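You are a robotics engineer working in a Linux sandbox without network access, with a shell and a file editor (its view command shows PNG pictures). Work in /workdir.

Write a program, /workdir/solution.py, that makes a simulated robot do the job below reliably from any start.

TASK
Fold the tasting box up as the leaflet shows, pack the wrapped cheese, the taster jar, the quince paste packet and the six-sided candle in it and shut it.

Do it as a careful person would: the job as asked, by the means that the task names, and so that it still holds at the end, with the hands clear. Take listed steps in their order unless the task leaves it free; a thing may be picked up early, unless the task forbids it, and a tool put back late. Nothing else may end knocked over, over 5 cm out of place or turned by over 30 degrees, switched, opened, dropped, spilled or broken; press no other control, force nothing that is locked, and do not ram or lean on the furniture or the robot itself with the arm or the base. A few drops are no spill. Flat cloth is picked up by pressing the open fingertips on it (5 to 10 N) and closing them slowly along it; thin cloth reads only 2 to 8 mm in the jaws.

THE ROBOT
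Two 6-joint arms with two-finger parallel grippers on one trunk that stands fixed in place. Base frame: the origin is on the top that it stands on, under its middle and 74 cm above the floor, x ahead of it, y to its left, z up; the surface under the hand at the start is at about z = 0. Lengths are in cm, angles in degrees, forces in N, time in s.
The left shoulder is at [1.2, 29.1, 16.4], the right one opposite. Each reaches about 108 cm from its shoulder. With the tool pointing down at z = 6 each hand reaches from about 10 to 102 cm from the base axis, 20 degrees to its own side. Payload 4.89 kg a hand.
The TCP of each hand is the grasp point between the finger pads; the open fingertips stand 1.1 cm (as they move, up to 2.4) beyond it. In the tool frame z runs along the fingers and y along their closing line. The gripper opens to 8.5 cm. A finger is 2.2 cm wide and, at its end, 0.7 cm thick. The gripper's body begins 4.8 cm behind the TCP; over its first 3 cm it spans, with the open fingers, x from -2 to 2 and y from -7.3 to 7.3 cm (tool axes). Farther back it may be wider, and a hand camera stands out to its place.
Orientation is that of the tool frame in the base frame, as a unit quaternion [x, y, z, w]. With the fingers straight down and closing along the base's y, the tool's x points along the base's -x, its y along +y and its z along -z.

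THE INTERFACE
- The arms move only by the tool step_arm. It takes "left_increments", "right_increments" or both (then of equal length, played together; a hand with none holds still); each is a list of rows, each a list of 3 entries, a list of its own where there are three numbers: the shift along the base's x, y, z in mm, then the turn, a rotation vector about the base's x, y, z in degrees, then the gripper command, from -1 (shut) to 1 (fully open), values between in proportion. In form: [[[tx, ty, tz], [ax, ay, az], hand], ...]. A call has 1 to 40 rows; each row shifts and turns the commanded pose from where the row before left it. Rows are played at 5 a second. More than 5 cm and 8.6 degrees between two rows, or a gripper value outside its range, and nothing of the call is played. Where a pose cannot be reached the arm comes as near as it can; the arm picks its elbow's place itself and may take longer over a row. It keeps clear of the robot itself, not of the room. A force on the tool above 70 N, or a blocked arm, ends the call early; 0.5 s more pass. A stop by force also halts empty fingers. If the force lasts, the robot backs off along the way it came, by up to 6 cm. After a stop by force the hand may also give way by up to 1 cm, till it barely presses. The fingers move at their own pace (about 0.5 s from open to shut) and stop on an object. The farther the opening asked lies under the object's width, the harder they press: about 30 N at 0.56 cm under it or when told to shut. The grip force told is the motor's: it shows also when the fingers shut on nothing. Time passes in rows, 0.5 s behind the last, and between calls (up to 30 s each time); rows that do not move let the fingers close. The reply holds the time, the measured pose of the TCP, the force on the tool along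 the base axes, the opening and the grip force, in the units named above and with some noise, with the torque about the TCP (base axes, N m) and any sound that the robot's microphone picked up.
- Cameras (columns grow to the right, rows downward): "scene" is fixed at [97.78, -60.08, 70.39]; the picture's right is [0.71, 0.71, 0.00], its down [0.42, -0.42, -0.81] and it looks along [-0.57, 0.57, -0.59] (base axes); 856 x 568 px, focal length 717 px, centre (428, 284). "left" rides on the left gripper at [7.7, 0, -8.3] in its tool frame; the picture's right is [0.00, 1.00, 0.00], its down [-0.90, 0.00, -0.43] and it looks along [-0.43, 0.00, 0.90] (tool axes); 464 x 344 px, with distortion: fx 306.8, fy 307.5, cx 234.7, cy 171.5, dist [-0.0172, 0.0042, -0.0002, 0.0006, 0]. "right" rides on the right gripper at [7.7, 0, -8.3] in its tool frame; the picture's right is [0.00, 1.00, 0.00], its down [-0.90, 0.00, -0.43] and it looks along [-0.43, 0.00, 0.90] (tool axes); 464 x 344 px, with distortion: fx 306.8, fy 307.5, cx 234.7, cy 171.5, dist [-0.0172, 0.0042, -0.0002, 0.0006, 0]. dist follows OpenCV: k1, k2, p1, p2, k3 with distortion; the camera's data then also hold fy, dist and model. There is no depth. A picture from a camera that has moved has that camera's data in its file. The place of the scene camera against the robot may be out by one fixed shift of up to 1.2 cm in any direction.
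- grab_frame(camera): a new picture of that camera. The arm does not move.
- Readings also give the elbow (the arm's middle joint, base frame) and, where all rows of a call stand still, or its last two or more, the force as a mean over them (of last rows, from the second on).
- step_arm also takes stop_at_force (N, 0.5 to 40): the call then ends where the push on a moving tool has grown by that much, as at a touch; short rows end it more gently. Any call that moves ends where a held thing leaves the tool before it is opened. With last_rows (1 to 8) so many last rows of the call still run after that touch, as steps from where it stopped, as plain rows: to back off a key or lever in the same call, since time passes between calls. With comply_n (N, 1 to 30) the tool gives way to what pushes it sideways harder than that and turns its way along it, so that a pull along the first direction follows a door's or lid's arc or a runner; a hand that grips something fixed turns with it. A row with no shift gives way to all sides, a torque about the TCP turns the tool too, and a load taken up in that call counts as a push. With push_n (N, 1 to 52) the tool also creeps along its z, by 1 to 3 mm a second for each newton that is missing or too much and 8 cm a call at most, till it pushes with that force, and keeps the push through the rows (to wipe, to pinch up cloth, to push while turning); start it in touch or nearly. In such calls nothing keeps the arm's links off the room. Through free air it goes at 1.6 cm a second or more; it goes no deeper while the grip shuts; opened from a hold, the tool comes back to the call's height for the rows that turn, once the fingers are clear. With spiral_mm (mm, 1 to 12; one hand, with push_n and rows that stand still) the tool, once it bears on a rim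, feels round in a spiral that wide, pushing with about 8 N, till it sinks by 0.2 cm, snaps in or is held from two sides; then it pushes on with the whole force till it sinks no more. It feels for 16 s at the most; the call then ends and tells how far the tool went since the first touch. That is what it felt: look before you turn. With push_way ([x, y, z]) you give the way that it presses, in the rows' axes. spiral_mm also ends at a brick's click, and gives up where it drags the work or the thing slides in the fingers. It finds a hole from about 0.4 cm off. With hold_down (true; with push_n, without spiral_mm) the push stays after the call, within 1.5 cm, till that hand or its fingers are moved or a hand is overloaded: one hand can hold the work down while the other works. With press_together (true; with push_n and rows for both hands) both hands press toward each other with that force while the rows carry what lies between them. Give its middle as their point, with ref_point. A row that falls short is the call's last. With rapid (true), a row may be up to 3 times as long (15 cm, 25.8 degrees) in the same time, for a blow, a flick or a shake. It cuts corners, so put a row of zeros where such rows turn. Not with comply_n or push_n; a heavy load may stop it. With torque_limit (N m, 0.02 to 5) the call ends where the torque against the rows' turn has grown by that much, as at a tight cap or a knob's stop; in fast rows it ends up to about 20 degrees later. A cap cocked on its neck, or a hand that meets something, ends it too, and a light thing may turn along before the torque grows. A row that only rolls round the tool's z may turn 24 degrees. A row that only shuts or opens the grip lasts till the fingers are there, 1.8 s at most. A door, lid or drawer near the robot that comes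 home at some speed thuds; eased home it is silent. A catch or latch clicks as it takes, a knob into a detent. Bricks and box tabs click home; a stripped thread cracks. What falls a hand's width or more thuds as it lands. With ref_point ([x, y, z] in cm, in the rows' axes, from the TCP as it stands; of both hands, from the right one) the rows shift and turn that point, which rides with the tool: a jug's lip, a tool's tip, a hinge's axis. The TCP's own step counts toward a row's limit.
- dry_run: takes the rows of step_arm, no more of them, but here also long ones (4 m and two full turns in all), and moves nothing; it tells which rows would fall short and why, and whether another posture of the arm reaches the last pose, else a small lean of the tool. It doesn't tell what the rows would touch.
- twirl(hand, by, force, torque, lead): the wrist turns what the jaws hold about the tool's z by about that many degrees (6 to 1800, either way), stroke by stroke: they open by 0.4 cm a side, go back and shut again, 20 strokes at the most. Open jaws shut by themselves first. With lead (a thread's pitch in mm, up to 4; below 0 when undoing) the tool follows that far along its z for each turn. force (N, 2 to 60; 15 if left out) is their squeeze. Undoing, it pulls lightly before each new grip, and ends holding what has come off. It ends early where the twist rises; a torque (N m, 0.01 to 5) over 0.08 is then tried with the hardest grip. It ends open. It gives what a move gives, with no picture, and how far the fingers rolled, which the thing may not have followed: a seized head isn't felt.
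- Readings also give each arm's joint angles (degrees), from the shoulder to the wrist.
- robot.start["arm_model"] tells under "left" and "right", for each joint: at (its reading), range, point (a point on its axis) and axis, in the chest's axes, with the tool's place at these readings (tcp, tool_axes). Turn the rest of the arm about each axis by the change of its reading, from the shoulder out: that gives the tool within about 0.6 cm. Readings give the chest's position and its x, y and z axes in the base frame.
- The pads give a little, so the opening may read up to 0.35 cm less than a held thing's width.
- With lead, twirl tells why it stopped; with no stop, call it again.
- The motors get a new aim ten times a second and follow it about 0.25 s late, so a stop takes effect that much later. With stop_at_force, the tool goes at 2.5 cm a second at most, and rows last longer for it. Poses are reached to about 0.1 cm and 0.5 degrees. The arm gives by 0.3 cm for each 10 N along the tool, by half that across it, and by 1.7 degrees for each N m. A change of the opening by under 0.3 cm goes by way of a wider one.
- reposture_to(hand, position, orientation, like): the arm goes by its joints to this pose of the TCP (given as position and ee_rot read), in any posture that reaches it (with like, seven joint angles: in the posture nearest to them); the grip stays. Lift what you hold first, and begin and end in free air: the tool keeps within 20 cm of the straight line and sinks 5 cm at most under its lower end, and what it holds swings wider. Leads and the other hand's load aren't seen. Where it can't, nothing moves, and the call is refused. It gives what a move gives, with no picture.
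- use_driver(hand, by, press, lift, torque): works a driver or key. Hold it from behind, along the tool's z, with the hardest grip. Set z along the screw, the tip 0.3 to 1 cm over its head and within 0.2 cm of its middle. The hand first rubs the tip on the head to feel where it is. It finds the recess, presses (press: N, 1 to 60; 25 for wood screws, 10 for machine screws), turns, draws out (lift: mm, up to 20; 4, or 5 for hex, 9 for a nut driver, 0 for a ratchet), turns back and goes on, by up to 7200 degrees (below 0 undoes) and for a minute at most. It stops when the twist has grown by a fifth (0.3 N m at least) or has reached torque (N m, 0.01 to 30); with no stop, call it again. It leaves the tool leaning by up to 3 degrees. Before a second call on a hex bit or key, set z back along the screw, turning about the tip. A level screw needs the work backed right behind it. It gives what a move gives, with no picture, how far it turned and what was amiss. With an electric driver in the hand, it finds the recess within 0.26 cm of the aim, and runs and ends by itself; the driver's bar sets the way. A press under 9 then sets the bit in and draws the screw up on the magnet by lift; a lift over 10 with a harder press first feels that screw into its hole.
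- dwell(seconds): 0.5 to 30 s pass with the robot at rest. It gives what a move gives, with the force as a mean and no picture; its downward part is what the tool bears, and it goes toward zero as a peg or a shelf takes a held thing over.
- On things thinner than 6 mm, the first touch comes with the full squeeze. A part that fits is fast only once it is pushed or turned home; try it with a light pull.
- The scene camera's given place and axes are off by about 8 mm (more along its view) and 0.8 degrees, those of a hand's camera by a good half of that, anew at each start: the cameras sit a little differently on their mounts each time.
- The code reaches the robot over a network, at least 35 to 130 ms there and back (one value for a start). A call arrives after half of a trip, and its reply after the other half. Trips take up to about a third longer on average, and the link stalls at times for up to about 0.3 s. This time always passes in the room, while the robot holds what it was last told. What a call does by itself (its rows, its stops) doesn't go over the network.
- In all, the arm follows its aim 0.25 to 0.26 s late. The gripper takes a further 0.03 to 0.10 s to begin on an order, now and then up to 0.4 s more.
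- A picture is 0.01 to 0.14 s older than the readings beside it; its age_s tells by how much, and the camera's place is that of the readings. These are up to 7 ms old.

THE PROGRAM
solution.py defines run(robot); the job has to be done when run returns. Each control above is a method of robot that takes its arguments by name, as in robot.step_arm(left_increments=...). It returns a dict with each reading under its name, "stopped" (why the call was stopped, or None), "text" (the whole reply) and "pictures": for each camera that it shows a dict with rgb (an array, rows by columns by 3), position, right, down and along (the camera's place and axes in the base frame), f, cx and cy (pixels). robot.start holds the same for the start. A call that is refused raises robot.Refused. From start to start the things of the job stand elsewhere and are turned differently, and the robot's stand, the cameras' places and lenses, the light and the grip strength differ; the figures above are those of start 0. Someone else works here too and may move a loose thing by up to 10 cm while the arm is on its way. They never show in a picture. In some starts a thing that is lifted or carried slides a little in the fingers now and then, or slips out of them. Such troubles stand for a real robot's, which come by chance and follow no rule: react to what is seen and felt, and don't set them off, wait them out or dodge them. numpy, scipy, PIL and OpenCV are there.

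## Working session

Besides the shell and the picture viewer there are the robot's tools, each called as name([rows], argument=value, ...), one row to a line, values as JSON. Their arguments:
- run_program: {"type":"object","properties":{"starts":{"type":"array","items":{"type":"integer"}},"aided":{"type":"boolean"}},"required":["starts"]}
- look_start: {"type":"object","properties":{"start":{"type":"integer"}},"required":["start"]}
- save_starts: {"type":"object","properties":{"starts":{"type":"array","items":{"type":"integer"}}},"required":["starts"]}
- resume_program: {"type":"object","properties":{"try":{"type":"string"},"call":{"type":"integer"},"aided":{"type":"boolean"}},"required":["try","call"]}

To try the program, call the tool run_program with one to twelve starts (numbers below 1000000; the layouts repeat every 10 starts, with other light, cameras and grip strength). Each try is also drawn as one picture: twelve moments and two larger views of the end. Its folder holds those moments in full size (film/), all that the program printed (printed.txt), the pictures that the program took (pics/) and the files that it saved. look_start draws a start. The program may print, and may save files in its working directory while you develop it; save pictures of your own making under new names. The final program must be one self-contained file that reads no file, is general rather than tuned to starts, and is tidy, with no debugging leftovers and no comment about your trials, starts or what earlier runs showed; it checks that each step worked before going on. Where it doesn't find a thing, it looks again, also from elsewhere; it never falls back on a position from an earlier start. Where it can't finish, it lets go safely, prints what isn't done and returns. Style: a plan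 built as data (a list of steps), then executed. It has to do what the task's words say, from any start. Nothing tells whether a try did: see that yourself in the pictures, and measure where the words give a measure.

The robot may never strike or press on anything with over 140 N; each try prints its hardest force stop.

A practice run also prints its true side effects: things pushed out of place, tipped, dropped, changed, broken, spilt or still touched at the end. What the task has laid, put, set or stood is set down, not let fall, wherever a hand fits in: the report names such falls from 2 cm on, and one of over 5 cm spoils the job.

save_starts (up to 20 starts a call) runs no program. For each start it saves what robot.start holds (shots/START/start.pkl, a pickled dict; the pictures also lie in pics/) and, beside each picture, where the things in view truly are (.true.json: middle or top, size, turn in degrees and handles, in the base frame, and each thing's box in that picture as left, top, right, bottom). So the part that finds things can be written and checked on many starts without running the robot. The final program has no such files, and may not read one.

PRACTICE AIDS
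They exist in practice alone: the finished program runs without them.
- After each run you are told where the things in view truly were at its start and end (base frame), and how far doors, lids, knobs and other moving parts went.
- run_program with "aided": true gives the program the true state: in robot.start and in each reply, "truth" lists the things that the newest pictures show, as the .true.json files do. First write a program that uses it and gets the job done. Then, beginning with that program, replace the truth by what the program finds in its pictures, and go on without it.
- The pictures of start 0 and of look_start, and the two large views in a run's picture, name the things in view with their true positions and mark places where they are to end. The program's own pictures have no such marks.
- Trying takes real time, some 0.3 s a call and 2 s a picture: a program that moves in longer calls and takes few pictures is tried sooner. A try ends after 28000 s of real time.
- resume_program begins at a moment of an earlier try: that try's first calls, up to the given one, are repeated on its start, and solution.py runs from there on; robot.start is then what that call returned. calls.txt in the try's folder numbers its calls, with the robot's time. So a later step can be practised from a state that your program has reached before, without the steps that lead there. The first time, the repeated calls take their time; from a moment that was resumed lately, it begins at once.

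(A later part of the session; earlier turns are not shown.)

run_program(starts=[100,101,102,103,104,105,106,107,108,109], aided=false)

```text
start 100: the program ran to its end; ended at 1180 s after 607 calls; force stops 1, the hardest at 70 N; side effects: none; picture: runs/058_start100/film.png
truly, at the start (base frame, cm): tasting box middle [50.6, -12.3, 0.2], turned -15.0 degrees; wrapped cheese middle [29.0, -40.2, 1.4], turned 36.0 degrees; tasting box inside top [50.6, -12.2, 0.3], turned -15.0 degrees; taster jar middle [40.3, -36.5, 1.6], turned -117.0 degrees; quince paste packet middle [24.7, -26.8, 1.2], turned -24.0 degrees; six-sided candle middle [31.4, 38.2, 1.3], turned 139.0 degrees; tasting box back wall middle [53.8, -0.4, 0.2], turned to -0.0 degrees (shut 90.0, open 0.0); tasting box right back ear middle [65.2, -3.6, 0.2], turned to 0.0 degrees (shut 90.0, open 0.0); tasting box right side middle [62.0, -15.4, 0.2], turned to -0.0 degrees (shut 90.0, open 0.0); tasting box left back ear middle [42.4, 2.5, 0.2], turned to 0.0 degrees (shut 90.0, open 0.0); tasting box lid middle [56.8, 11.0, 0.2], turned to 0.0 degrees (shut 90.0, open 0.0); tasting box right lid wing middle [67.3, 8.5, 0.2], turned to 0.0 degrees (shut 90.0, open 0.0); tasting box left side middle [39.2, -9.3, 0.2], turned to 0.0 degrees (shut 90.0, open 0.0); tasting box left lid wing middle [46.5, 14.1, 0.2], turned to 0.0 degrees (shut 90.0, open 0.0); tasting box front wall middle [47.4, -24.3, 0.2], turned to -0.0 degrees (shut 90.0, open 0.0); tasting box right front ear middle [58.8, -27.2, 0.2], turned to -0.0 degrees (shut 90.0, open 0.0)
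truly, at the end (base frame, cm): tasting box middle [41.6, -4.8, 0.2], turned -161.0 degrees; tasting box lid middle [41.8, -5.5, 5.1], turned to 94.3 degrees (shut 90.0, open 0.0); tasting box back wall middle [44.8, -14.0, 2.8], turned to 87.8 degrees (shut 90.0, open 0.0); tasting box wall top middle [38.6, 4.0, 5.5], turned to 81.0 degrees (shut 90.0, open 0.0); tasting box right lid wing middle [33.7, -8.0, 3.0], turned to 94.5 degrees (shut 90.0, open 0.0); tasting box left lid wing middle [49.8, -2.4, 3.0], turned to 93.5 degrees (shut 90.0, open 0.0); tasting box right side middle [33.0, -7.8, 2.8], turned to 91.0 degrees (shut 90.0, open 0.0); tasting box left side middle [50.3, -1.8, 2.8], turned to 90.1 degrees (shut 90.0, open 0.0); tasting box front wall middle [38.5, 4.3, 2.8], turned to 89.5 degrees (shut 90.0, open 0.0); tasting box inner wall middle [38.7, 3.7, 2.9], turned to 98.1 degrees (shut 90.0, open 0.0); tasting box lid flap middle [38.8, 3.2, 2.6], turned to 85.5 degrees (shut 90.0, open 0.0); leaflet middle [17.6, 1.6, 13.3], turned 89.0 degrees
truly, parts that move: tasting box back wall turns from 90 (shut) to 0 (open) degrees: -0 at the start, -1.7 to 90.5 on the way, 87.8 at the end; tasting box right back ear turns from 90 (shut) to 0 (open) degrees: 0 at the start, -78.9 to 168.8 on the way, 89.5 at the end; tasting box right side turns from 90 (shut) to 0 (open) degrees: -0 at the start, -0 to 161.3 on the way, 91 at the end; tasting box left back ear turns from 90 (shut) to 0 (open) degrees: 0 at the start, -78.8 to 167.8 on the way, 89.5 at the end; tasting box lid turns from 90 (shut) to 0 (open) degrees: 0 at the start, -3.2 to 94.3 on the way, 94.3 at the end; tasting box right lid wing turns from 90 (shut) to 0 (open) degrees: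 0 at the start, 0 to 168.1 on the way, 94.5 at the end; tasting box left side turns from 90 (shut) to 0 (open) degrees: 0 at the start, 0 to 161.2 on the way, 90.1 at the end; tasting box left lid wing turns from 90 (shut) to 0 (open) degrees: 0 at the start, 0 to 167.1 on the way, 93.5 at the end
roll the inner wall over and click its tabs home: stopped in row 2 (left hand): the force on the tool passed its limit at 70 N (the readings are from after the stop); the commanded pose is now the measured one

start 101: the program ran to its end; ended at 1252 s after 663 calls; force stops 0; side effects: none; picture: runs/058_start101/film.png
truly, at the start (base frame, cm): tasting box middle [52.5, -8.8, 0.2], turned 4.0 degrees; wrapped cheese middle [42.9, -44.1, 1.4], turned -136.0 degrees; tasting box inside top [52.5, -8.7, 0.3], turned 4.0 degrees; taster jar middle [34.4, -40.1, 1.6], turned -14.0 degrees; quince paste packet middle [45.2, -35.8, 1.2], turned 4.0 degrees; six-sided candle middle [39.9, 36.2, 1.3], turned 111.0 degrees; tasting box left front ear middle [41.6, -21.9, 0.2], turned to -0.0 degrees (shut 90.0, open 0.0); leaflet middle [16.5, -2.3, 13.3], turned 89.0 degrees; tasting box back wall middle [51.6, 3.5, 0.2], turned to -0.0 degrees (shut 90.0, open 0.0); tasting box right back ear middle [63.4, 4.2, 0.2], turned to 0.0 degrees (shut 90.0, open 0.0); tasting box lid middle [50.8, 15.2, 0.2], turned to 0.0 degrees (shut 90.0, open 0.0); tasting box right lid wing middle [61.5, 16.3, 0.2], turned to 0.0 degrees (shut 90.0, open 0.0); tasting box left side middle [40.7, -9.7, 0.2], turned to 0.0 degrees (shut 90.0, open 0.0); tasting box right side middle [64.3, -8.0, 0.2], turned to -0.0 degrees (shut 90.0, open 0.0); tasting box left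 back ear middle [39.8, 2.5, 0.2], turned to 0.0 degrees (shut 90.0, open 0.0); tasting box left lid wing middle [40.0, 14.8, 0.2], turned to 0.0 degrees (shut 90.0, open 0.0)
truly, at the end (base frame, cm): tasting box middle [46.6, 22.9, 0.2], turned -11.0 degrees; tasting box lid middle [46.7, 23.6, 5.2], turned to 93.9 degrees (shut 90.0, open 0.0); tasting box back wall middle [48.4, 32.5, 2.8], turned to 87.7 degrees (shut 90.0, open 0.0); tasting box right back ear middle [54.4, 31.0, 2.8], turned to 89.5 degrees (shut 90.0, open 0.0); tasting box wall top middle [44.9, 13.7, 5.5], turned to 81.0 degrees (shut 90.0, open 0.0); tasting box left lid wing middle [38.2, 24.9, 3.1], turned to 92.5 degrees (shut 90.0, open 0.0); tasting box right lid wing middle [55.2, 21.7, 3.1], turned to 91.8 degrees (shut 90.0, open 0.0); tasting box left side middle [37.6, 24.6, 2.8], turned to 90.0 degrees (shut 90.0, open 0.0); tasting box right side middle [55.6, 21.2, 2.8], turned to 90.4 degrees (shut 90.0, open 0.0); tasting box front wall middle [44.8, 13.4, 2.8], turned to 89.5 degrees (shut 90.0, open 0.0); tasting box inner wall middle [44.9, 14.1, 2.9], turned to 98.2 degrees (shut 90.0, open 0.0); tasting box lid flap middle [45.0, 14.5, 2.7], turned to 85.9 degrees (shut 90.0, open 0.0); leaflet middle [16.6, -2.3, 13.3], turned 89.0 degrees
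truly, parts that move: tasting box left front ear turns from 90 (shut) to 0 (open) degrees: -0 at the start, -78.8 to 153.1 on the way, 89.6 at the end; tasting box back wall turns from 90 (shut) to 0 (open) degrees: -0 at the start, -1.6 to 90.5 on the way, 87.7 at the end; tasting box right back ear turns from 90 (shut) to 0 (open) degrees: 0 at the start, -78.9 to 167.4 on the way, 89.5 at the end; tasting box lid turns from 90 (shut) to 0 (open) degrees: 0 at the start, -3.9 to 93.9 on the way, 93.9 at the end; tasting box right lid wing turns from 90 (shut) to 0 (open) degrees: 0 at the start, 0 to 167.2 on the way, 91.8 at the end; tasting box left side turns from 90 (shut) to 0 (open) degrees: 0 at the start, 0 to 161.2 on the way, 90 at the end; tasting box right side turns from 90 (shut) to 0 (open) degrees: -0 at the start, -0 to 161.3 on the way, 90.4 at the end; tasting box left back ear turns from 90 (shut) to 0 (open) degrees: 0 at the start, -78.7 to 167.6 on the way, 89.5 at the end
pack the cheese: the cheese is not in the fingers

start 102: the program ran to its end; ended at 1141 s after 585 calls; force stops 0; side effects: none; picture: runs/058_start102/film.png
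truly, at the start (base frame, cm): tasting box middle [27.6, 7.6, 0.2], turned 33.0 degrees; wrapped cheese middle [22.3, -38.8, 1.4], turned -104.0 degrees; tasting box inside top [27.5, 7.7, 0.3], turned 33.0 degrees; taster jar middle [27.4, -25.4, 1.6], turned -93.0 degrees; quince paste packet middle [3.1, -26.2, 1.2], turned -141.0 degrees; six-sided candle middle [30.0, 39.7, 1.3], turned -102.0 degrees; tasting box right front ear middle [44.1, 3.8, 0.2], turned to -0.0 degrees (shut 90.0, open 0.0); tasting box right side middle [37.4, 14.1, 0.2], turned to 0.0 degrees (shut 90.0, open 0.0); tasting box wall top middle [36.0, -5.2, 0.2], turned to -0.0 degrees (shut 90.0, open 0.0); tasting box inner wall middle [37.6, -7.7, 0.2], turned to -0.0 degrees (shut 90.0, open 0.0); tasting box front wall middle [34.3, -2.7, 0.2], turned to -0.0 degrees (shut 90.0, open 0.0)
truly, at the end (base frame, cm): tasting box middle [31.1, -5.2, 0.2], turned -56.0 degrees; tasting box inside top [31.3, -5.1, 0.3], turned -56.0 degrees; tasting box wall top middle [23.4, -10.5, 5.5], turned to 88.4 degrees (shut 90.0, open 0.0); tasting box front wall middle [23.1, -10.6, 2.8], turned to 89.5 degrees (shut 90.0, open 0.0); tasting box inner wall middle [23.7, -10.2, 2.9], turned to 90.8 degrees (shut 90.0, open 0.0); tasting box lid middle [31.7, -4.8, 5.2], turned to 94.1 degrees (shut 90.0, open 0.0); tasting box left lid wing middle [26.6, 2.1, 3.1], turned to 93.7 degrees (shut 90.0, open 0.0); tasting box left side middle [26.0, 2.3, 2.8], turned to 91.3 degrees (shut 90.0, open 0.0); tasting box right lid wing middle [36.3, -12.1, 3.1], turned to 92.6 degrees (shut 90.0, open 0.0); tasting box right side middle [36.3, -12.8, 2.8], turned to 89.9 degrees (shut 90.0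, open 0.0); tasting box back wall middle [39.2, 0.3, 2.8], turned to 87.7 degrees (shut 90.0, open 0.0); leaflet middle [-16.0, 6.1, 13.3], turned 90.0 degrees
truly, parts that move: tasting box right front ear turns from 90 (shut) to 0 (open) degrees: -0 at the start, -78.9 to 153.3 on the way, 89.6 at the end; tasting box right side turns from 90 (shut) to 0 (open) degrees: 0 at the start, 0 to 161.4 on the way, 89.9 at the end; tasting box wall top turns from 90 (shut) to 0 (open) degrees: -0 at the start, -0 to 97.2 on the way, 88.4 at the end; tasting box inner wall turns from 90 (shut) to 0 (open) degrees: -0 at the start, -0 to 110.1 on the way, 90.8 at the end; tasting box front wall turns from 90 (shut) to 0 (open) degrees: -0 at the start, -0 to 90.4 on the way, 89.5 at the end; tasting box right back ear turns from 90 (shut) to 0 (open) degrees: 0 at the start, -78.9 to 168.5 on the way, 89.5 at the end; tasting box left side turns from 90 (shut) to 0 (open) degrees: 0 at the start, 0 to 161.2 on the way, 91.3 at the end; tasting box left front ear turns from 90 (shut) to 0 (open) degrees: -0 at the start, -78.8 to 152.8 on the way, 89.6 at the end
fold up the left side: it did not stay

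start 103: the program ran to its end; ended at 1163 s after 608 calls; force stops 0; side effects: none; picture: runs/058_start103/film.png
truly, at the start (base frame, cm): tasting box middle [18.3, 2.4, 0.2], turned -25.0 degrees; wrapped cheese middle [27.7, -22.2, 1.4], turned 81.0 degrees; tasting box inside top [18.4, 2.5, 0.3], turned -25.0 degrees; taster jar middle [13.3, -24.8, 1.6], turned -134.0 degrees; six-sided candle middle [20.2, 42.8, 1.3], turned 27.0 degrees; tasting box right lid wing middle [38.5, 19.9, 0.2], turned to 0.0 degrees (shut 90.0, open 0.0); tasting box right back ear middle [34.2, 8.4, 0.2], turned to 0.0 degrees (shut 90.0, open 0.0); tasting box right front ear middle [23.7, -13.7, 0.2], turned to -0.0 degrees (shut 90.0, open 0.0)
truly, at the end (base frame, cm): tasting box middle [20.8, -10.1, 0.2], turned -60.0 degrees; tasting box wall top middle [12.6, -14.8, 5.5], turned to 81.6 degrees (shut 90.0, open 0.0); tasting box front wall middle [12.3, -14.9, 2.8], turned to 89.5 degrees (shut 90.0, open 0.0); tasting box inner wall middle [13.0, -14.6, 2.9], turned to 97.6 degrees (shut 90.0, open 0.0); tasting box lid flap middle [13.3, -14.4, 3.0], turned to 86.8 degrees (shut 90.0, open 0.0); tasting box lid middle [21.4, -9.8, 5.3], turned to 93.0 degrees (shut 90.0, open 0.0); tasting box left lid wing middle [16.8, -2.5, 3.2], turned to 93.2 degrees (shut 90.0, open 0.0); tasting box left side middle [16.3, -2.2, 2.8], turned to 91.3 degrees (shut 90.0, open 0.0); tasting box right lid wing middle [25.3, -17.4, 3.2], turned to 93.2 degrees (shut 90.0, open 0.0); tasting box right side middle [25.3, -18.1, 2.8], turned to 89.9 degrees (shut 90.0, open 0.0); tasting box left back ear middle [25.8, -0.2, 2.7], turned to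 89.7 degrees (shut 90.0, open 0.0); tasting box back wall middle [29.2, -5.3, 2.8], turned to 87.7 degrees (shut 90.0, open 0.0); tasting box right back ear middle [31.9, -10.9, 2.8], turned to 89.6 degrees (shut 90.0, open 0.0); leaflet middle [-22.0, 11.9, 13.3], turned 94.0 degrees
truly, parts that move: tasting box right lid wing turns from 90 (shut) to 0 (open) degrees: 0 at the start, 0 to 166.8 on the way, 93.2 at the end; tasting box right back ear turns from 90 (shut) to 0 (open) degrees: 0 at the start, -78.9 to 169.3 on the way, 89.6 at the end; tasting box right front ear turns from 90 (shut) to 0 (open) degrees: -0 at the start, -78.9 to 152 on the way, 89.6 at the end; tasting box front wall turns from 90 (shut) to 0 (open) degrees: -0 at the start, -0 to 90 on the way, 89.5 at the end; tasting box wall top turns from 90 (shut) to 0 (open) degrees: -0 at the start, -0 to 97.3 on the way, 81.6 at the end; tasting box inner wall turns from 90 (shut) to 0 (open) degrees: -0 at the start, -0 to 109.4 on the way, 97.6 at the end; tasting box left front ear turns from 90 (shut) to 0 (open) degrees: -0 at the start, -78.8 to 150.4 on the way, 89.6 at the end; tasting box left side turns from 90 (shut) to 0 (open) degrees: 0 at the start, 0 to 161.2 on the way, 91.3 at the end

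start 104: the program ran to its end; ended at 1086 s after 585 calls; force stops 0; side effects: none; picture: runs/058_start104/film.png
truly, at the start (base frame, cm): tasting box middle [21.7, 0.8, 0.2], turned 25.0 degrees; wrapped cheese middle [28.5, -25.4, 1.4], turned -63.0 degrees; tasting box inside top [21.6, 1.0, 0.3], turned 25.0 degrees; taster jar middle [16.9, -22.3, 1.6], turned -96.0 degrees; six-sided candle middle [29.9, 50.5, 1.3], turned 105.0 degrees; tasting box right side middle [32.3, 5.9, 0.2], turned to 0.0 degrees (shut 90.0, open 0.0); tasting box right back ear middle [27.1, 17.0, 0.2], turned to 0.0 degrees (shut 90.0, open 0.0); tasting box inner wall middle [29.5, -15.7, 0.2], turned to -0.0 degrees (shut 90.0, open 0.0)
truly, at the end (base frame, cm): tasting box middle [26.8, -9.0, 0.2], turned -64.0 degrees; tasting box wall top middle [18.4, -13.2, 5.5], turned to 81.0 degrees (shut 90.0, open 0.0); tasting box lid middle [27.4, -8.7, 5.2], turned to 93.8 degrees (shut 90.0, open 0.0); tasting box front wall middle [18.1, -13.3, 2.8], turned to 89.5 degrees (shut 90.0, open 0.0); tasting box back wall middle [35.5, -4.7, 2.8], turned to 87.8 degrees (shut 90.0, open 0.0); tasting box inner wall middle [18.7, -13.0, 2.9], turned to 98.1 degrees (shut 90.0, open 0.0); tasting box lid flap middle [19.2, -12.8, 2.7], turned to 86.0 degrees (shut 90.0, open 0.0); tasting box left lid wing middle [23.3, -1.2, 3.1], turned to 93.6 degrees (shut 90.0, open 0.0); tasting box right lid wing middle [31.0, -16.5, 3.1], turned to 93.3 degrees (shut 90.0, open 0.0); tasting box left side middle [22.7, -0.9, 2.8], turned to 91.3 degrees (shut 90.0, open 0.0); tasting box right side middle [30.9, -17.3, 2.8], turned to 89.6 degrees (shut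 90.0, open 0.0)
truly, parts that move: tasting box right side turns from 90 (shut) to 0 (open) degrees: 0 at the start, 0 to 161.6 on the way, 89.6 at the end; tasting box right back ear turns from 90 (shut) to 0 (open) degrees: 0 at the start, -78.8 to 166.1 on the way, 89.7 at the end; tasting box inner wall turns from 90 (shut) to 0 (open) degrees: -0 at the start, -0 to 110.5 on the way, 98.1 at the end; tasting box left side turns from 90 (shut) to 0 (open) degrees: 0 at the start, 0 to 160.8 on the way, 91.3 at the end; tasting box back wall turns from 90 (shut) to 0 (open) degrees: -0 at the start, -0.5 to 90.5 on the way, 87.8 at the end; tasting box left back ear turns from 90 (shut) to 0 (open) degrees: 0 at the start, -77.7 to 168.7 on the way, 90.3 at the end; tasting box front wall turns from 90 (shut) to 0 (open) degrees: -0 at the start, -0 to 90.6 on the way, 89.5 at the end; tasting box left front ear turns from 90 (shut) to 0 (open) degrees: -0 at the start, -77.8 to 152.8 on the way, 89.6 at the end
fold up the left side: the cheese is not in the fingers

start 105: the program ran to its end; ended at 1208 s after 615 calls; force stops 0; side effects: none; picture: runs/058_start105/film.png
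truly, at the start (base frame, cm): tasting box middle [48.5, -5.1, 0.2], turned 3.0 degrees; wrapped cheese middle [56.2, -30.7, 1.4], turned 122.0 degrees; tasting box inside top [48.5, -4.9, 0.3], turned 3.0 degrees; taster jar middle [33.1, -33.2, 1.6], turned -99.0 degrees; quince paste packet middle [25.3, -18.0, 1.2], turned -149.0 degrees; six-sided candle middle [61.3, 30.1, 1.3], turned 149.0 degrees; tasting box right lid wing middle [57.8, 20.0, 0.2], turned to 0.0 degrees (shut 90.0, open 0.0); tasting box lid middle [47.1, 19.0, 0.2], turned to 0.0 degrees (shut 90.0, open 0.0); tasting box right back ear middle [59.6, 7.8, 0.2], turned to 0.0 degrees (shut 90.0, open 0.0); tasting box back wall middle [47.8, 7.2, 0.2], turned to -0.0 degrees (shut 90.0, open 0.0); tasting box right front ear middle [61.0, -16.6, 0.2], turned to -0.0 degrees (shut 90.0, open 0.0); tasting box inner wall middle [49.6, -23.3, 0.2], turned to -0.0 degrees (shut 90.0, open 0.0); tasting box lid flap middle [46.4, 30.3, 0.2], turned to 0.0 degrees (shut 90.0, open 0.0); tasting box wall top middle [49.4, -20.4, 0.2], turned to -0.0 degrees (shut 90.0, open 0.0); tasting box left lid wing middle [36.3, 18.7, 0.2], turned to 0.0 degrees (shut 90.0, open 0.0); tasting box front wall middle [49.2, -17.4, 0.2], turned to -0.0 degrees (shut 90.0, open 0.0)
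truly, at the end (base frame, cm): tasting box middle [40.5, -14.7, 0.2], turned -16.0 degrees; tasting box inside top [40.6, -14.5, 0.3], turned -16.0 degrees; tasting box wall top middle [37.9, -23.7, 5.5], turned to 80.8 degrees (shut 90.0, open 0.0); tasting box front wall middle [37.8, -24.0, 2.8], turned to 89.5 degrees (shut 90.0, open 0.0); tasting box inner wall middle [38.0, -23.3, 3.0], turned to 98.3 degrees (shut 90.0, open 0.0); tasting box lid flap middle [38.2, -22.9, 2.6], turned to 85.6 degrees (shut 90.0, open 0.0); tasting box lid middle [40.7, -14.0, 5.1], turned to 94.2 degrees (shut 90.0, open 0.0); tasting box left lid wing middle [32.4, -11.9, 3.0], turned to 94.0 degrees (shut 90.0, open 0.0); tasting box right lid wing middle [48.9, -16.7, 3.0], turned to 91.7 degrees (shut 90.0, open 0.0); tasting box left side middle [31.8, -12.2, 2.8], turned to 90.8 degrees (shut 90.0, open 0.0); tasting box right side middle [49.3, -17.2, 2.8], turned to 90.0 degrees (shut 90.0, open 0.0); tasting box back wall middle [43.2, -5.3, 2.8], turned to 87.8 degrees (shut 90.0, open 0.0); tasting box right back ear middle [49.1, -7.4, 2.8], turned to 89.5 degrees (shut 90.0, open 0.0); leaflet middle [18.0, 14.6, 13.3], turned 87.0 degrees
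truly, parts that move: tasting box right lid wing turns from 90 (shut) to 0 (open) degrees: 0 at the start, 0 to 165.8 on the way, 91.7 at the end; tasting box lid turns from 90 (shut) to 0 (open) degrees: 0 at the start, -3.7 to 94.2 on the way, 94.2 at the end; tasting box right back ear turns from 90 (shut) to 0 (open) degrees: 0 at the start, -78.9 to 172 on the way, 89.5 at the end; tasting box back wall turns from 90 (shut) to 0 (open) degrees: -0 at the start, -0.7 to 90.5 on the way, 87.8 at the end; tasting box right front ear turns from 90 (shut) to 0 (open) degrees: -0 at the start, -78.9 to 151.9 on the way, 89.6 at the end; tasting box inner wall turns from 90 (shut) to 0 (open) degrees: -0 at the start, -0 to 110 on the way, 98.3 at the end; tasting box lid flap turns from 90 (shut) to 0 (open) degrees: 0 at the start, 0 to 112.5 on the way, 85.6 at the end; tasting box wall top turns from 90 (shut) to 0 (open) degrees: -0 at the start, -0 to 97.2 on the way, 80.8 at the end
pack the candle: the candle is not in the fingers

start 106: the program ran to its end; ended at 971 s after 521 calls; force stops 0; side effects: none; picture: runs/058_start106/film.png
truly, at the start (base frame, cm): tasting box middle [24.5, 4.2, 0.2], turned 14.0 degrees; tasting box inside top [24.4, 4.4, 0.3], turned 14.0 degrees; taster jar middle [32.4, -33.4, 1.6], turned -11.0 degrees; six-sided candle middle [31.4, 57.7, 1.3], turned -137.0 degrees; tasting box right back ear middle [33.0, 18.9, 0.2], turned to 0.0 degrees (shut 90.0, open 0.0); tasting box right side middle [35.9, 7.0, 0.2], turned to 0.0 degrees (shut 90.0, open 0.0); tasting box right front ear middle [38.8, -4.9, 0.2], turned to -0.0 degrees (shut 90.0, open 0.0); tasting box right lid wing middle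 [29.1, 30.5, 0.2], turned to 0.0 degrees (shut 90.0, open 0.0); tasting box inner wall middle [28.8, -13.5, 0.2], turned to -0.0 degrees (shut 90.0, open 0.0)
truly, at the end (base frame, cm): tasting box middle [26.4, -5.6, 0.2], turned -56.0 degrees; tasting box wall top middle [18.6, -10.8, 5.5], turned to 80.2 degrees (shut 90.0, open 0.0); tasting box front wall middle [18.4, -11.0, 2.8], turned to 89.6 degrees (shut 90.0, open 0.0); tasting box inner wall middle [18.9, -10.6, 3.0], turned to 98.9 degrees (shut 90.0, open 0.0); tasting box lid flap middle [19.3, -10.4, 2.6], turned to 85.6 degrees (shut 90.0, open 0.0); tasting box lid middle [26.9, -5.2, 5.1], turned to 94.3 degrees (shut 90.0, open 0.0); tasting box back wall middle [34.4, -0.1, 2.8], turned to 87.8 degrees (shut 90.0, open 0.0); tasting box left lid wing middle [21.9, 1.7, 3.0], turned to 94.2 degrees (shut 90.0, open 0.0); tasting box right lid wing middle [31.6, -12.5, 3.0], turned to 92.7 degrees (shut 90.0, open 0.0); tasting box left side middle [21.3, 1.9, 2.8], turned to 91.3 degrees (shut 90.0, open 0.0); tasting box right side middle [31.5, -13.2, 2.8], turned to 90.0 degrees (shut 90.0, open 0.0); leaflet middle [-17.4, 9.3, 13.3], turned 95.0 degrees
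truly, parts that move: tasting box right back ear turns from 90 (shut) to 0 (open) degrees: 0 at the start, -78.9 to 168.2 on the way, 89.6 at the end; tasting box right side turns from 90 (shut) to 0 (open) degrees: 0 at the start, 0 to 161.6 on the way, 90 at the end; tasting box right front ear turns from 90 (shut) to 0 (open) degrees: -0 at the start, -78.8 to 151.9 on the way, 89.6 at the end; tasting box right lid wing turns from 90 (shut) to 0 (open) degrees: 0 at the start, 0 to 168.9 on the way, 92.7 at the end; tasting box inner wall turns from 90 (shut) to 0 (open) degrees: -0 at the start, -0 to 110.2 on the way, 98.9 at the end; tasting box left front ear turns from 90 (shut) to 0 (open) degrees: -0 at the start, -78.5 to 151.8 on the way, 89.6 at the end; tasting box left side turns from 90 (shut) to 0 (open) degrees: 0 at the start, 0 to 161.1 on the way, 91.3 at the end; tasting box front wall turns from 90 (shut) to 0 (open) degrees: -0 at the start, -0 to 90.7 on the way, 89.6 at the end

start 107: the program ran to its end; ended at 1134 s after 606 calls; force stops 0; side effects: none; picture: runs/058_start107/film.png
truly, at the start (base frame, cm): tasting box middle [21.0, 2.1, 0.2], turned -20.0 degrees; wrapped cheese middle [24.8, -33.7, 1.4], turned 172.0 degrees; tasting box inside top [21.1, 2.2, 0.3], turned -20.0 degrees; taster jar middle [3.9, -17.0, 1.6], turned 63.0 degrees; quince paste packet middle [27.2, -20.8, 1.2], turned 144.0 degrees; six-sided candle middle [30.4, 44.6, 1.3], turned 129.0 degrees; tasting box right lid wing middle [39.4, 21.5, 0.2], turned to 0.0 degrees (shut 90.0, open 0.0); tasting box right back ear middle [36.3, 9.6, 0.2], turned to 0.0 degrees (shut 90.0, open 0.0); tasting box right side middle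 [32.1, -1.9, 0.2], turned to 0.0 degrees (shut 90.0, open 0.0); tasting box lid middle [29.2, 24.8, 0.2], turned to 0.0 degrees (shut 90.0, open 0.0); tasting box back wall middle [25.2, 13.7, 0.2], turned to -0.0 degrees (shut 90.0, open 0.0); tasting box lid flap middle [33.0, 35.5, 0.2], turned to 0.0 degrees (shut 90.0, open 0.0)
truly, at the end (base frame, cm): tasting box middle [26.2, -4.7, 0.2], turned -57.0 degrees; tasting box wall top middle [18.4, -9.8, 5.5], turned to 80.9 degrees (shut 90.0, open 0.0); tasting box lid middle [26.8, -4.3, 5.1], turned to 94.3 degrees (shut 90.0, open 0.0); tasting box back wall middle [34.4, 0.7, 2.8], turned to 87.7 degrees (shut 90.0, open 0.0); tasting box front wall middle [18.2, -10.0, 2.8], turned to 89.5 degrees (shut 90.0, open 0.0); tasting box inner wall middle [18.8, -9.6, 2.9], turned to 98.2 degrees (shut 90.0, open 0.0); tasting box left lid wing middle [21.9, 2.7, 3.0], turned to 92.9 degrees (shut 90.0, open 0.0); tasting box left side middle [21.2, 2.9, 2.8], turned to 91.3 degrees (shut 90.0, open 0.0); tasting box right lid wing middle [31.3, -11.6, 3.0], turned to 92.7 degrees (shut 90.0, open 0.0); tasting box right side middle [31.3, -12.3, 2.8], turned to 89.9 degrees (shut 90.0, open 0.0); leaflet middle [-20.4, 14.0, 13.3], turned 93.0 degrees
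truly, parts that move: tasting box right lid wing turns from 90 (shut) to 0 (open) degrees: 0 at the start, 0 to 167.6 on the way, 92.7 at the end; tasting box right back ear turns from 90 (shut) to 0 (open) degrees: 0 at the start, -78.9 to 166.6 on the way, 89.5 at the end; tasting box right side turns from 90 (shut) to 0 (open) degrees: 0 at the start, 0 to 161.4 on the way, 89.9 at the end; tasting box lid turns from 90 (shut) to 0 (open) degrees: 0 at the start, -3 to 94.3 on the way, 94.3 at the end; tasting box back wall turns from 90 (shut) to 0 (open) degrees: -0 at the start, -0.3 to 90.5 on the way, 87.7 at the end; tasting box lid flap turns from 90 (shut) to 0 (open) degrees: 0 at the start, 0 to 116.1 on the way, 85.5 at the end; tasting box left front ear turns from 90 (shut) to 0 (open) degrees: -0 at the start, -77.3 to 153 on the way, 89.6 at the end; tasting box front wall turns from 90 (shut) to 0 (open) degrees: -0 at the start, -0 to 90.6 on the way, 89.5 at the end
fold up the left side: the quince paste is not in the fingers
pack the jar: the jar is not in the fingers

start 108: the program ran to its end; ended at 1690 s after 878 calls; force stops 2, the hardest at 82 N; side effects: none; picture: runs/058_start108/film.png
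truly, at the start (base frame, cm): tasting box middle [11.6, 24.3, 0.2], turned -179.0 degrees; wrapped cheese middle [0.9, 61.5, 1.4], turned 66.0 degrees; tasting box inside top [11.6, 24.2, 0.3], turned -179.0 degrees; taster jar middle [32.3, 39.2, 1.6], turned -58.0 degrees; quince paste packet middle [20.7, 59.7, 1.2], turned 12.0 degrees; six-sided candle middle [2.9, -24.9, 1.3], turned 41.0 degrees; leaflet middle [39.9, 3.7, 13.3], turned -87.0 degrees; tasting box left lid wing middle [22.8, 0.1, 0.2], turned to 0.0 degrees (shut 90.0, open 0.0); tasting box left back ear middle [23.6, 12.3, 0.2], turned to 0.0 degrees (shut 90.0, open 0.0)
truly, at the end (base frame, cm): tasting box middle [33.4, 40.5, 0.2], turned -4.0 degrees; tasting box right lid wing middle [42.1, 40.3, 3.1], turned to 88.5 degrees (shut 90.0, open 0.0); tasting box right side middle [42.4, 39.9, 2.8], turned to 91.4 degrees (shut 90.0, open 0.0); tasting box lid middle [33.4, 41.2, 5.2], turned to 93.9 degrees (shut 90.0, open 0.0); tasting box wall top middle [32.7, 31.2, 5.5], turned to 80.8 degrees (shut 90.0, open 0.0); tasting box back wall middle [34.0, 50.3, 2.8], turned to 87.7 degrees (shut 90.0, open 0.0); tasting box right front ear middle [38.9, 30.8, 2.7], turned to 89.6 degrees (shut 90.0, open 0.0); tasting box inner wall middle [32.7, 31.6, 3.0], turned to 98.3 degrees (shut 90.0, open 0.0); tasting box front wall middle [32.7, 30.9, 2.8], turned to 89.5 degrees (shut 90.0, open 0.0); tasting box left lid wing middle [24.7, 41.5, 3.1], turned to 90.3 degrees (shut 90.0, open 0.0); tasting box left side middle [24.2, 41.2, 2.8], turned to 89.7 degrees (shut 90.0, open 0.0)
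truly, parts that move: tasting box left lid wing turns from 90 (shut) to 0 (open) degrees: 0 at the start, 0 to 166.1 on the way, 90.3 at the end; tasting box left back ear turns from 90 (shut) to 0 (open) degrees: 0 at the start, -78.9 to 168.6 on the way, 89.5 at the end; tasting box right side turns from 90 (shut) to 0 (open) degrees: 0 at the start, 0 to 161.4 on the way, 91.4 at the end; tasting box right front ear turns from 90 (shut) to 0 (open) degrees: -0 at the start, -78.8 to 151.2 on the way, 89.6 at the end; tasting box front wall turns from 90 (shut) to 0 (open) degrees: -0 at the start, -0 to 90.5 on the way, 89.5 at the end; tasting box wall top turns from 90 (shut) to 0 (open) degrees: -0 at the start, -0.1 to 97.6 on the way, 80.8 at the end; tasting box right back ear turns from 90 (shut) to 0 (open) degrees: 0 at the start, -78.8 to 168.3 on the way, 89.5 at the end; tasting box inner wall turns from 90 (shut) to 0 (open) degrees: -0 at the start, -0 to 111.1 on the way, 98.3 at the end
shut the box: the arm would meet the robot's body
shut the box: the arm would meet the robot's body
shut the box: stopped in row 1 (left hand): the force on the tool passed its limit at 75 N (the readings are from after the stop); the commanded pose is now the measured one
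shut the box: stopped in row 6 (left hand): the force on the tool passed its limit at 82 N (the readings are from after the stop); the commanded pose is now the measured one
shut the box: the fingers missed the side wall
shut the box: the fingers missed the side wall
shut the box: the fingers missed the side wall
Not done: shut the box; put the leaflet back

start 109: the program ran to its end; ended at 85 s after 50 calls; force stops 0; side effects: none; picture: runs/058_start109/film.png
truly, at the start (base frame, cm): tasting box middle [48.8, -20.9, 0.2], turned -8.0 degrees; wrapped cheese middle [61.1, -45.7, 1.4], turned 150.0 degrees; tasting box inside top [48.9, -20.7, 0.3], turned -8.0 degrees; taster jar middle [45.6, -47.3, 1.6], turned 123.0 degrees; quince paste packet middle [27.1, -37.2, 1.2], turned 101.0 degrees; six-sided candle middle [38.6, 24.0, 1.3], turned -139.0 degrees; tasting box back wall middle [50.5, -8.7, 0.2], turned to -0.0 degrees (shut 90.0, open 0.0); tasting box left back ear middle [38.8, -7.2, 0.2], turned to 0.0 degrees (shut 90.0, open 0.0); tasting box lid middle [52.1, 3.0, 0.2], turned to 0.0 degrees (shut 90.0, open 0.0); tasting box left lid wing middle [41.4, 4.8, 0.2], turned to 0.0 degrees (shut 90.0, open 0.0); tasting box left side middle [37.1, -19.3, 0.2], turned to 0.0 degrees (shut 90.0, open 0.0); tasting box right back ear middle [62.2, -10.3, 0.2], turned to 0.0 degrees (shut 90.0, open 0.0); tasting box right lid wing middle [62.8, 1.9, 0.2], turned to 0.0 degrees (shut 90.0, open 0.0); tasting box right side middle [60.5, -22.5, 0.2], turned to 0.0 degrees (shut 90.0, open 0.0); tasting box inner wall middle [46.4, -39.0, 0.2], turned to -0.0 degrees (shut 90.0, open 0.0); tasting box lid flap middle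 [53.6, 14.2, 0.2], turned to 0.0 degrees (shut 90.0, open 0.0)
truly, at the end (base frame, cm): tasting box middle [48.8, -20.9, 0.2], turned -8.0 degrees; wrapped cheese middle [61.1, -45.7, 1.4], turned 150.0 degrees; tasting box inside top [48.9, -20.7, 0.3], turned -8.0 degrees; taster jar middle [45.6, -47.3, 1.6], turned 123.0 degrees; quince paste packet middle [27.1, -37.2, 1.2], turned 101.0 degrees; six-sided candle middle [38.6, 24.0, 1.3], turned -139.0 degrees
truly, parts that move: tasting box back wall turns from 90 (shut) to 0 (open) degrees: -0 at the start, -0 to -0 on the way, -0 at the end; tasting box left back ear turns from 90 (shut) to 0 (open) degrees: 0 at the start, 0 to 0 on the way, 0 at the end; tasting box lid turns from 90 (shut) to 0 (open) degrees: 0 at the start, 0 to 0 on the way, 0 at the end; tasting box left lid wing turns from 90 (shut) to 0 (open) degrees: 0 at the start, 0 to 0 on the way, 0 at the end; tasting box left side turns from 90 (shut) to 0 (open) degrees: 0 at the start, 0 to 0 on the way, 0 at the end; tasting box right back ear turns from 90 (shut) to 0 (open) degrees: 0 at the start, 0 to 0 on the way, 0 at the end; tasting box right lid wing turns from 90 (shut) to 0 (open) degrees: 0 at the start, 0 to 0 on the way, 0 at the end; tasting box right side turns from 90 (shut) to 0 (open) degrees: 0 at the start, 0 to 0 on the way, 0 at the end
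the box was not found
Not done: fold up the right side; fold up the left side; tuck in the right front ear; tuck in the left front ear; fold up the front wall; roll the inner wall over and click its tabs home; tuck in the right back ear; tuck in the left back ear; fold up the back wall; fold up the right wing; fold up the left wing; fold up the flap; pack the cheese; pack the jar; pack the quince paste; pack the candle; fold the lid forward; shut the box
```

```bash
cd /workdir && ls runs/058_start109 runs/058_start109/pics | head -60; cat runs/058_start109/printed.txt; cat runs/058_start109/calls.txt | head -60
```

```text
runs/058_start109:
calls.txt
film
film.png
pics
printed.txt
solution.py

runs/058_start109/pics:
000_left.json
000_left.png
000_right.json
000_right.png
000_scene.json
000_scene.png
001_scene.json
001_scene.png
007_left.json
007_left.png
008_right.json
008_right.png
012_left.json
012_left.png
013_right.json
013_right.png
017_left.json
017_left.png
018_right.json
018_right.png
022_left.json
022_left.png
023_right.json
023_right.png
027_left.json
027_left.png
028_right.json
028_right.png
032_left.json
032_left.png
033_right.json
033_right.png
034_scene.json
034_scene.png
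038_left.json
038_left.png
039_right.json
039_right.png
043_left.json
043_left.png
044_right.json
044_right.png
048_left.json
048_left.png
049_right.json
049_right.png
053_left.json
053_left.png
054_right.json
054_right.png
058_left.json
the box was not found
Not done: fold up the right side; fold up the left side; tuck in the right front ear; tuck in the left front ear; fold up the front wall; roll the inner wall over and click its tabs home; tuck in the right back ear; tuck in the left back ear; fold up the back wall; fold up the right wing; fold up the left wing; fold up the flap; pack the cheese; pack the jar; pack the quince paste; pack the candle; fold the lid forward; shut the box
1 1.7 s grab_frame
2 4.1 s step_arm
3 9.1 s step_arm
4 14.8 s step_arm
5 14.9 s grab_frame
6 14.9 s grab_frame
7 18.3 s step_arm
8 21.6 s step_arm
9 21.7 s grab_frame
10 21.7 s grab_frame
11 25.1 s step_arm
12 28.5 s step_arm
13 28.5 s grab_frame
14 28.6 s grab_frame
15 32.1 s step_arm
16 35.7 s step_arm
17 35.8 s grab_frame
18 35.8 s grab_frame
19 38.6 s step_arm
20 41.3 s step_arm
21 41.4 s grab_frame
22 41.4 s grab_frame
23 44.0 s step_arm
24 47.2 s step_arm
25 47.4 s grab_frame
26 47.5 s grab_frame
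27 47.5 s grab_frame
28 50.7 s step_arm
29 52.6 s step_arm
30 52.7 s grab_frame
31 52.8 s grab_frame
32 55.7 s step_arm
33 58.9 s step_arm
34 58.9 s grab_frame
35 59.0 s grab_frame
36 62.6 s step_arm
37 66.1 s step_arm
38 66.2 s grab_frame
39 66.2 s grab_frame
40 69.6 s step_arm
41 72.9 s step_arm
42 73.0 s grab_frame
43 73.0 s grab_frame
44 76.2 s step_arm
45 79.4 s step_arm
46 79.4 s grab_frame
47 79.5 s grab_frame
48 79.5 s grab_frame
49 82.8 s step_arm
50 84.6 s step_arm
```

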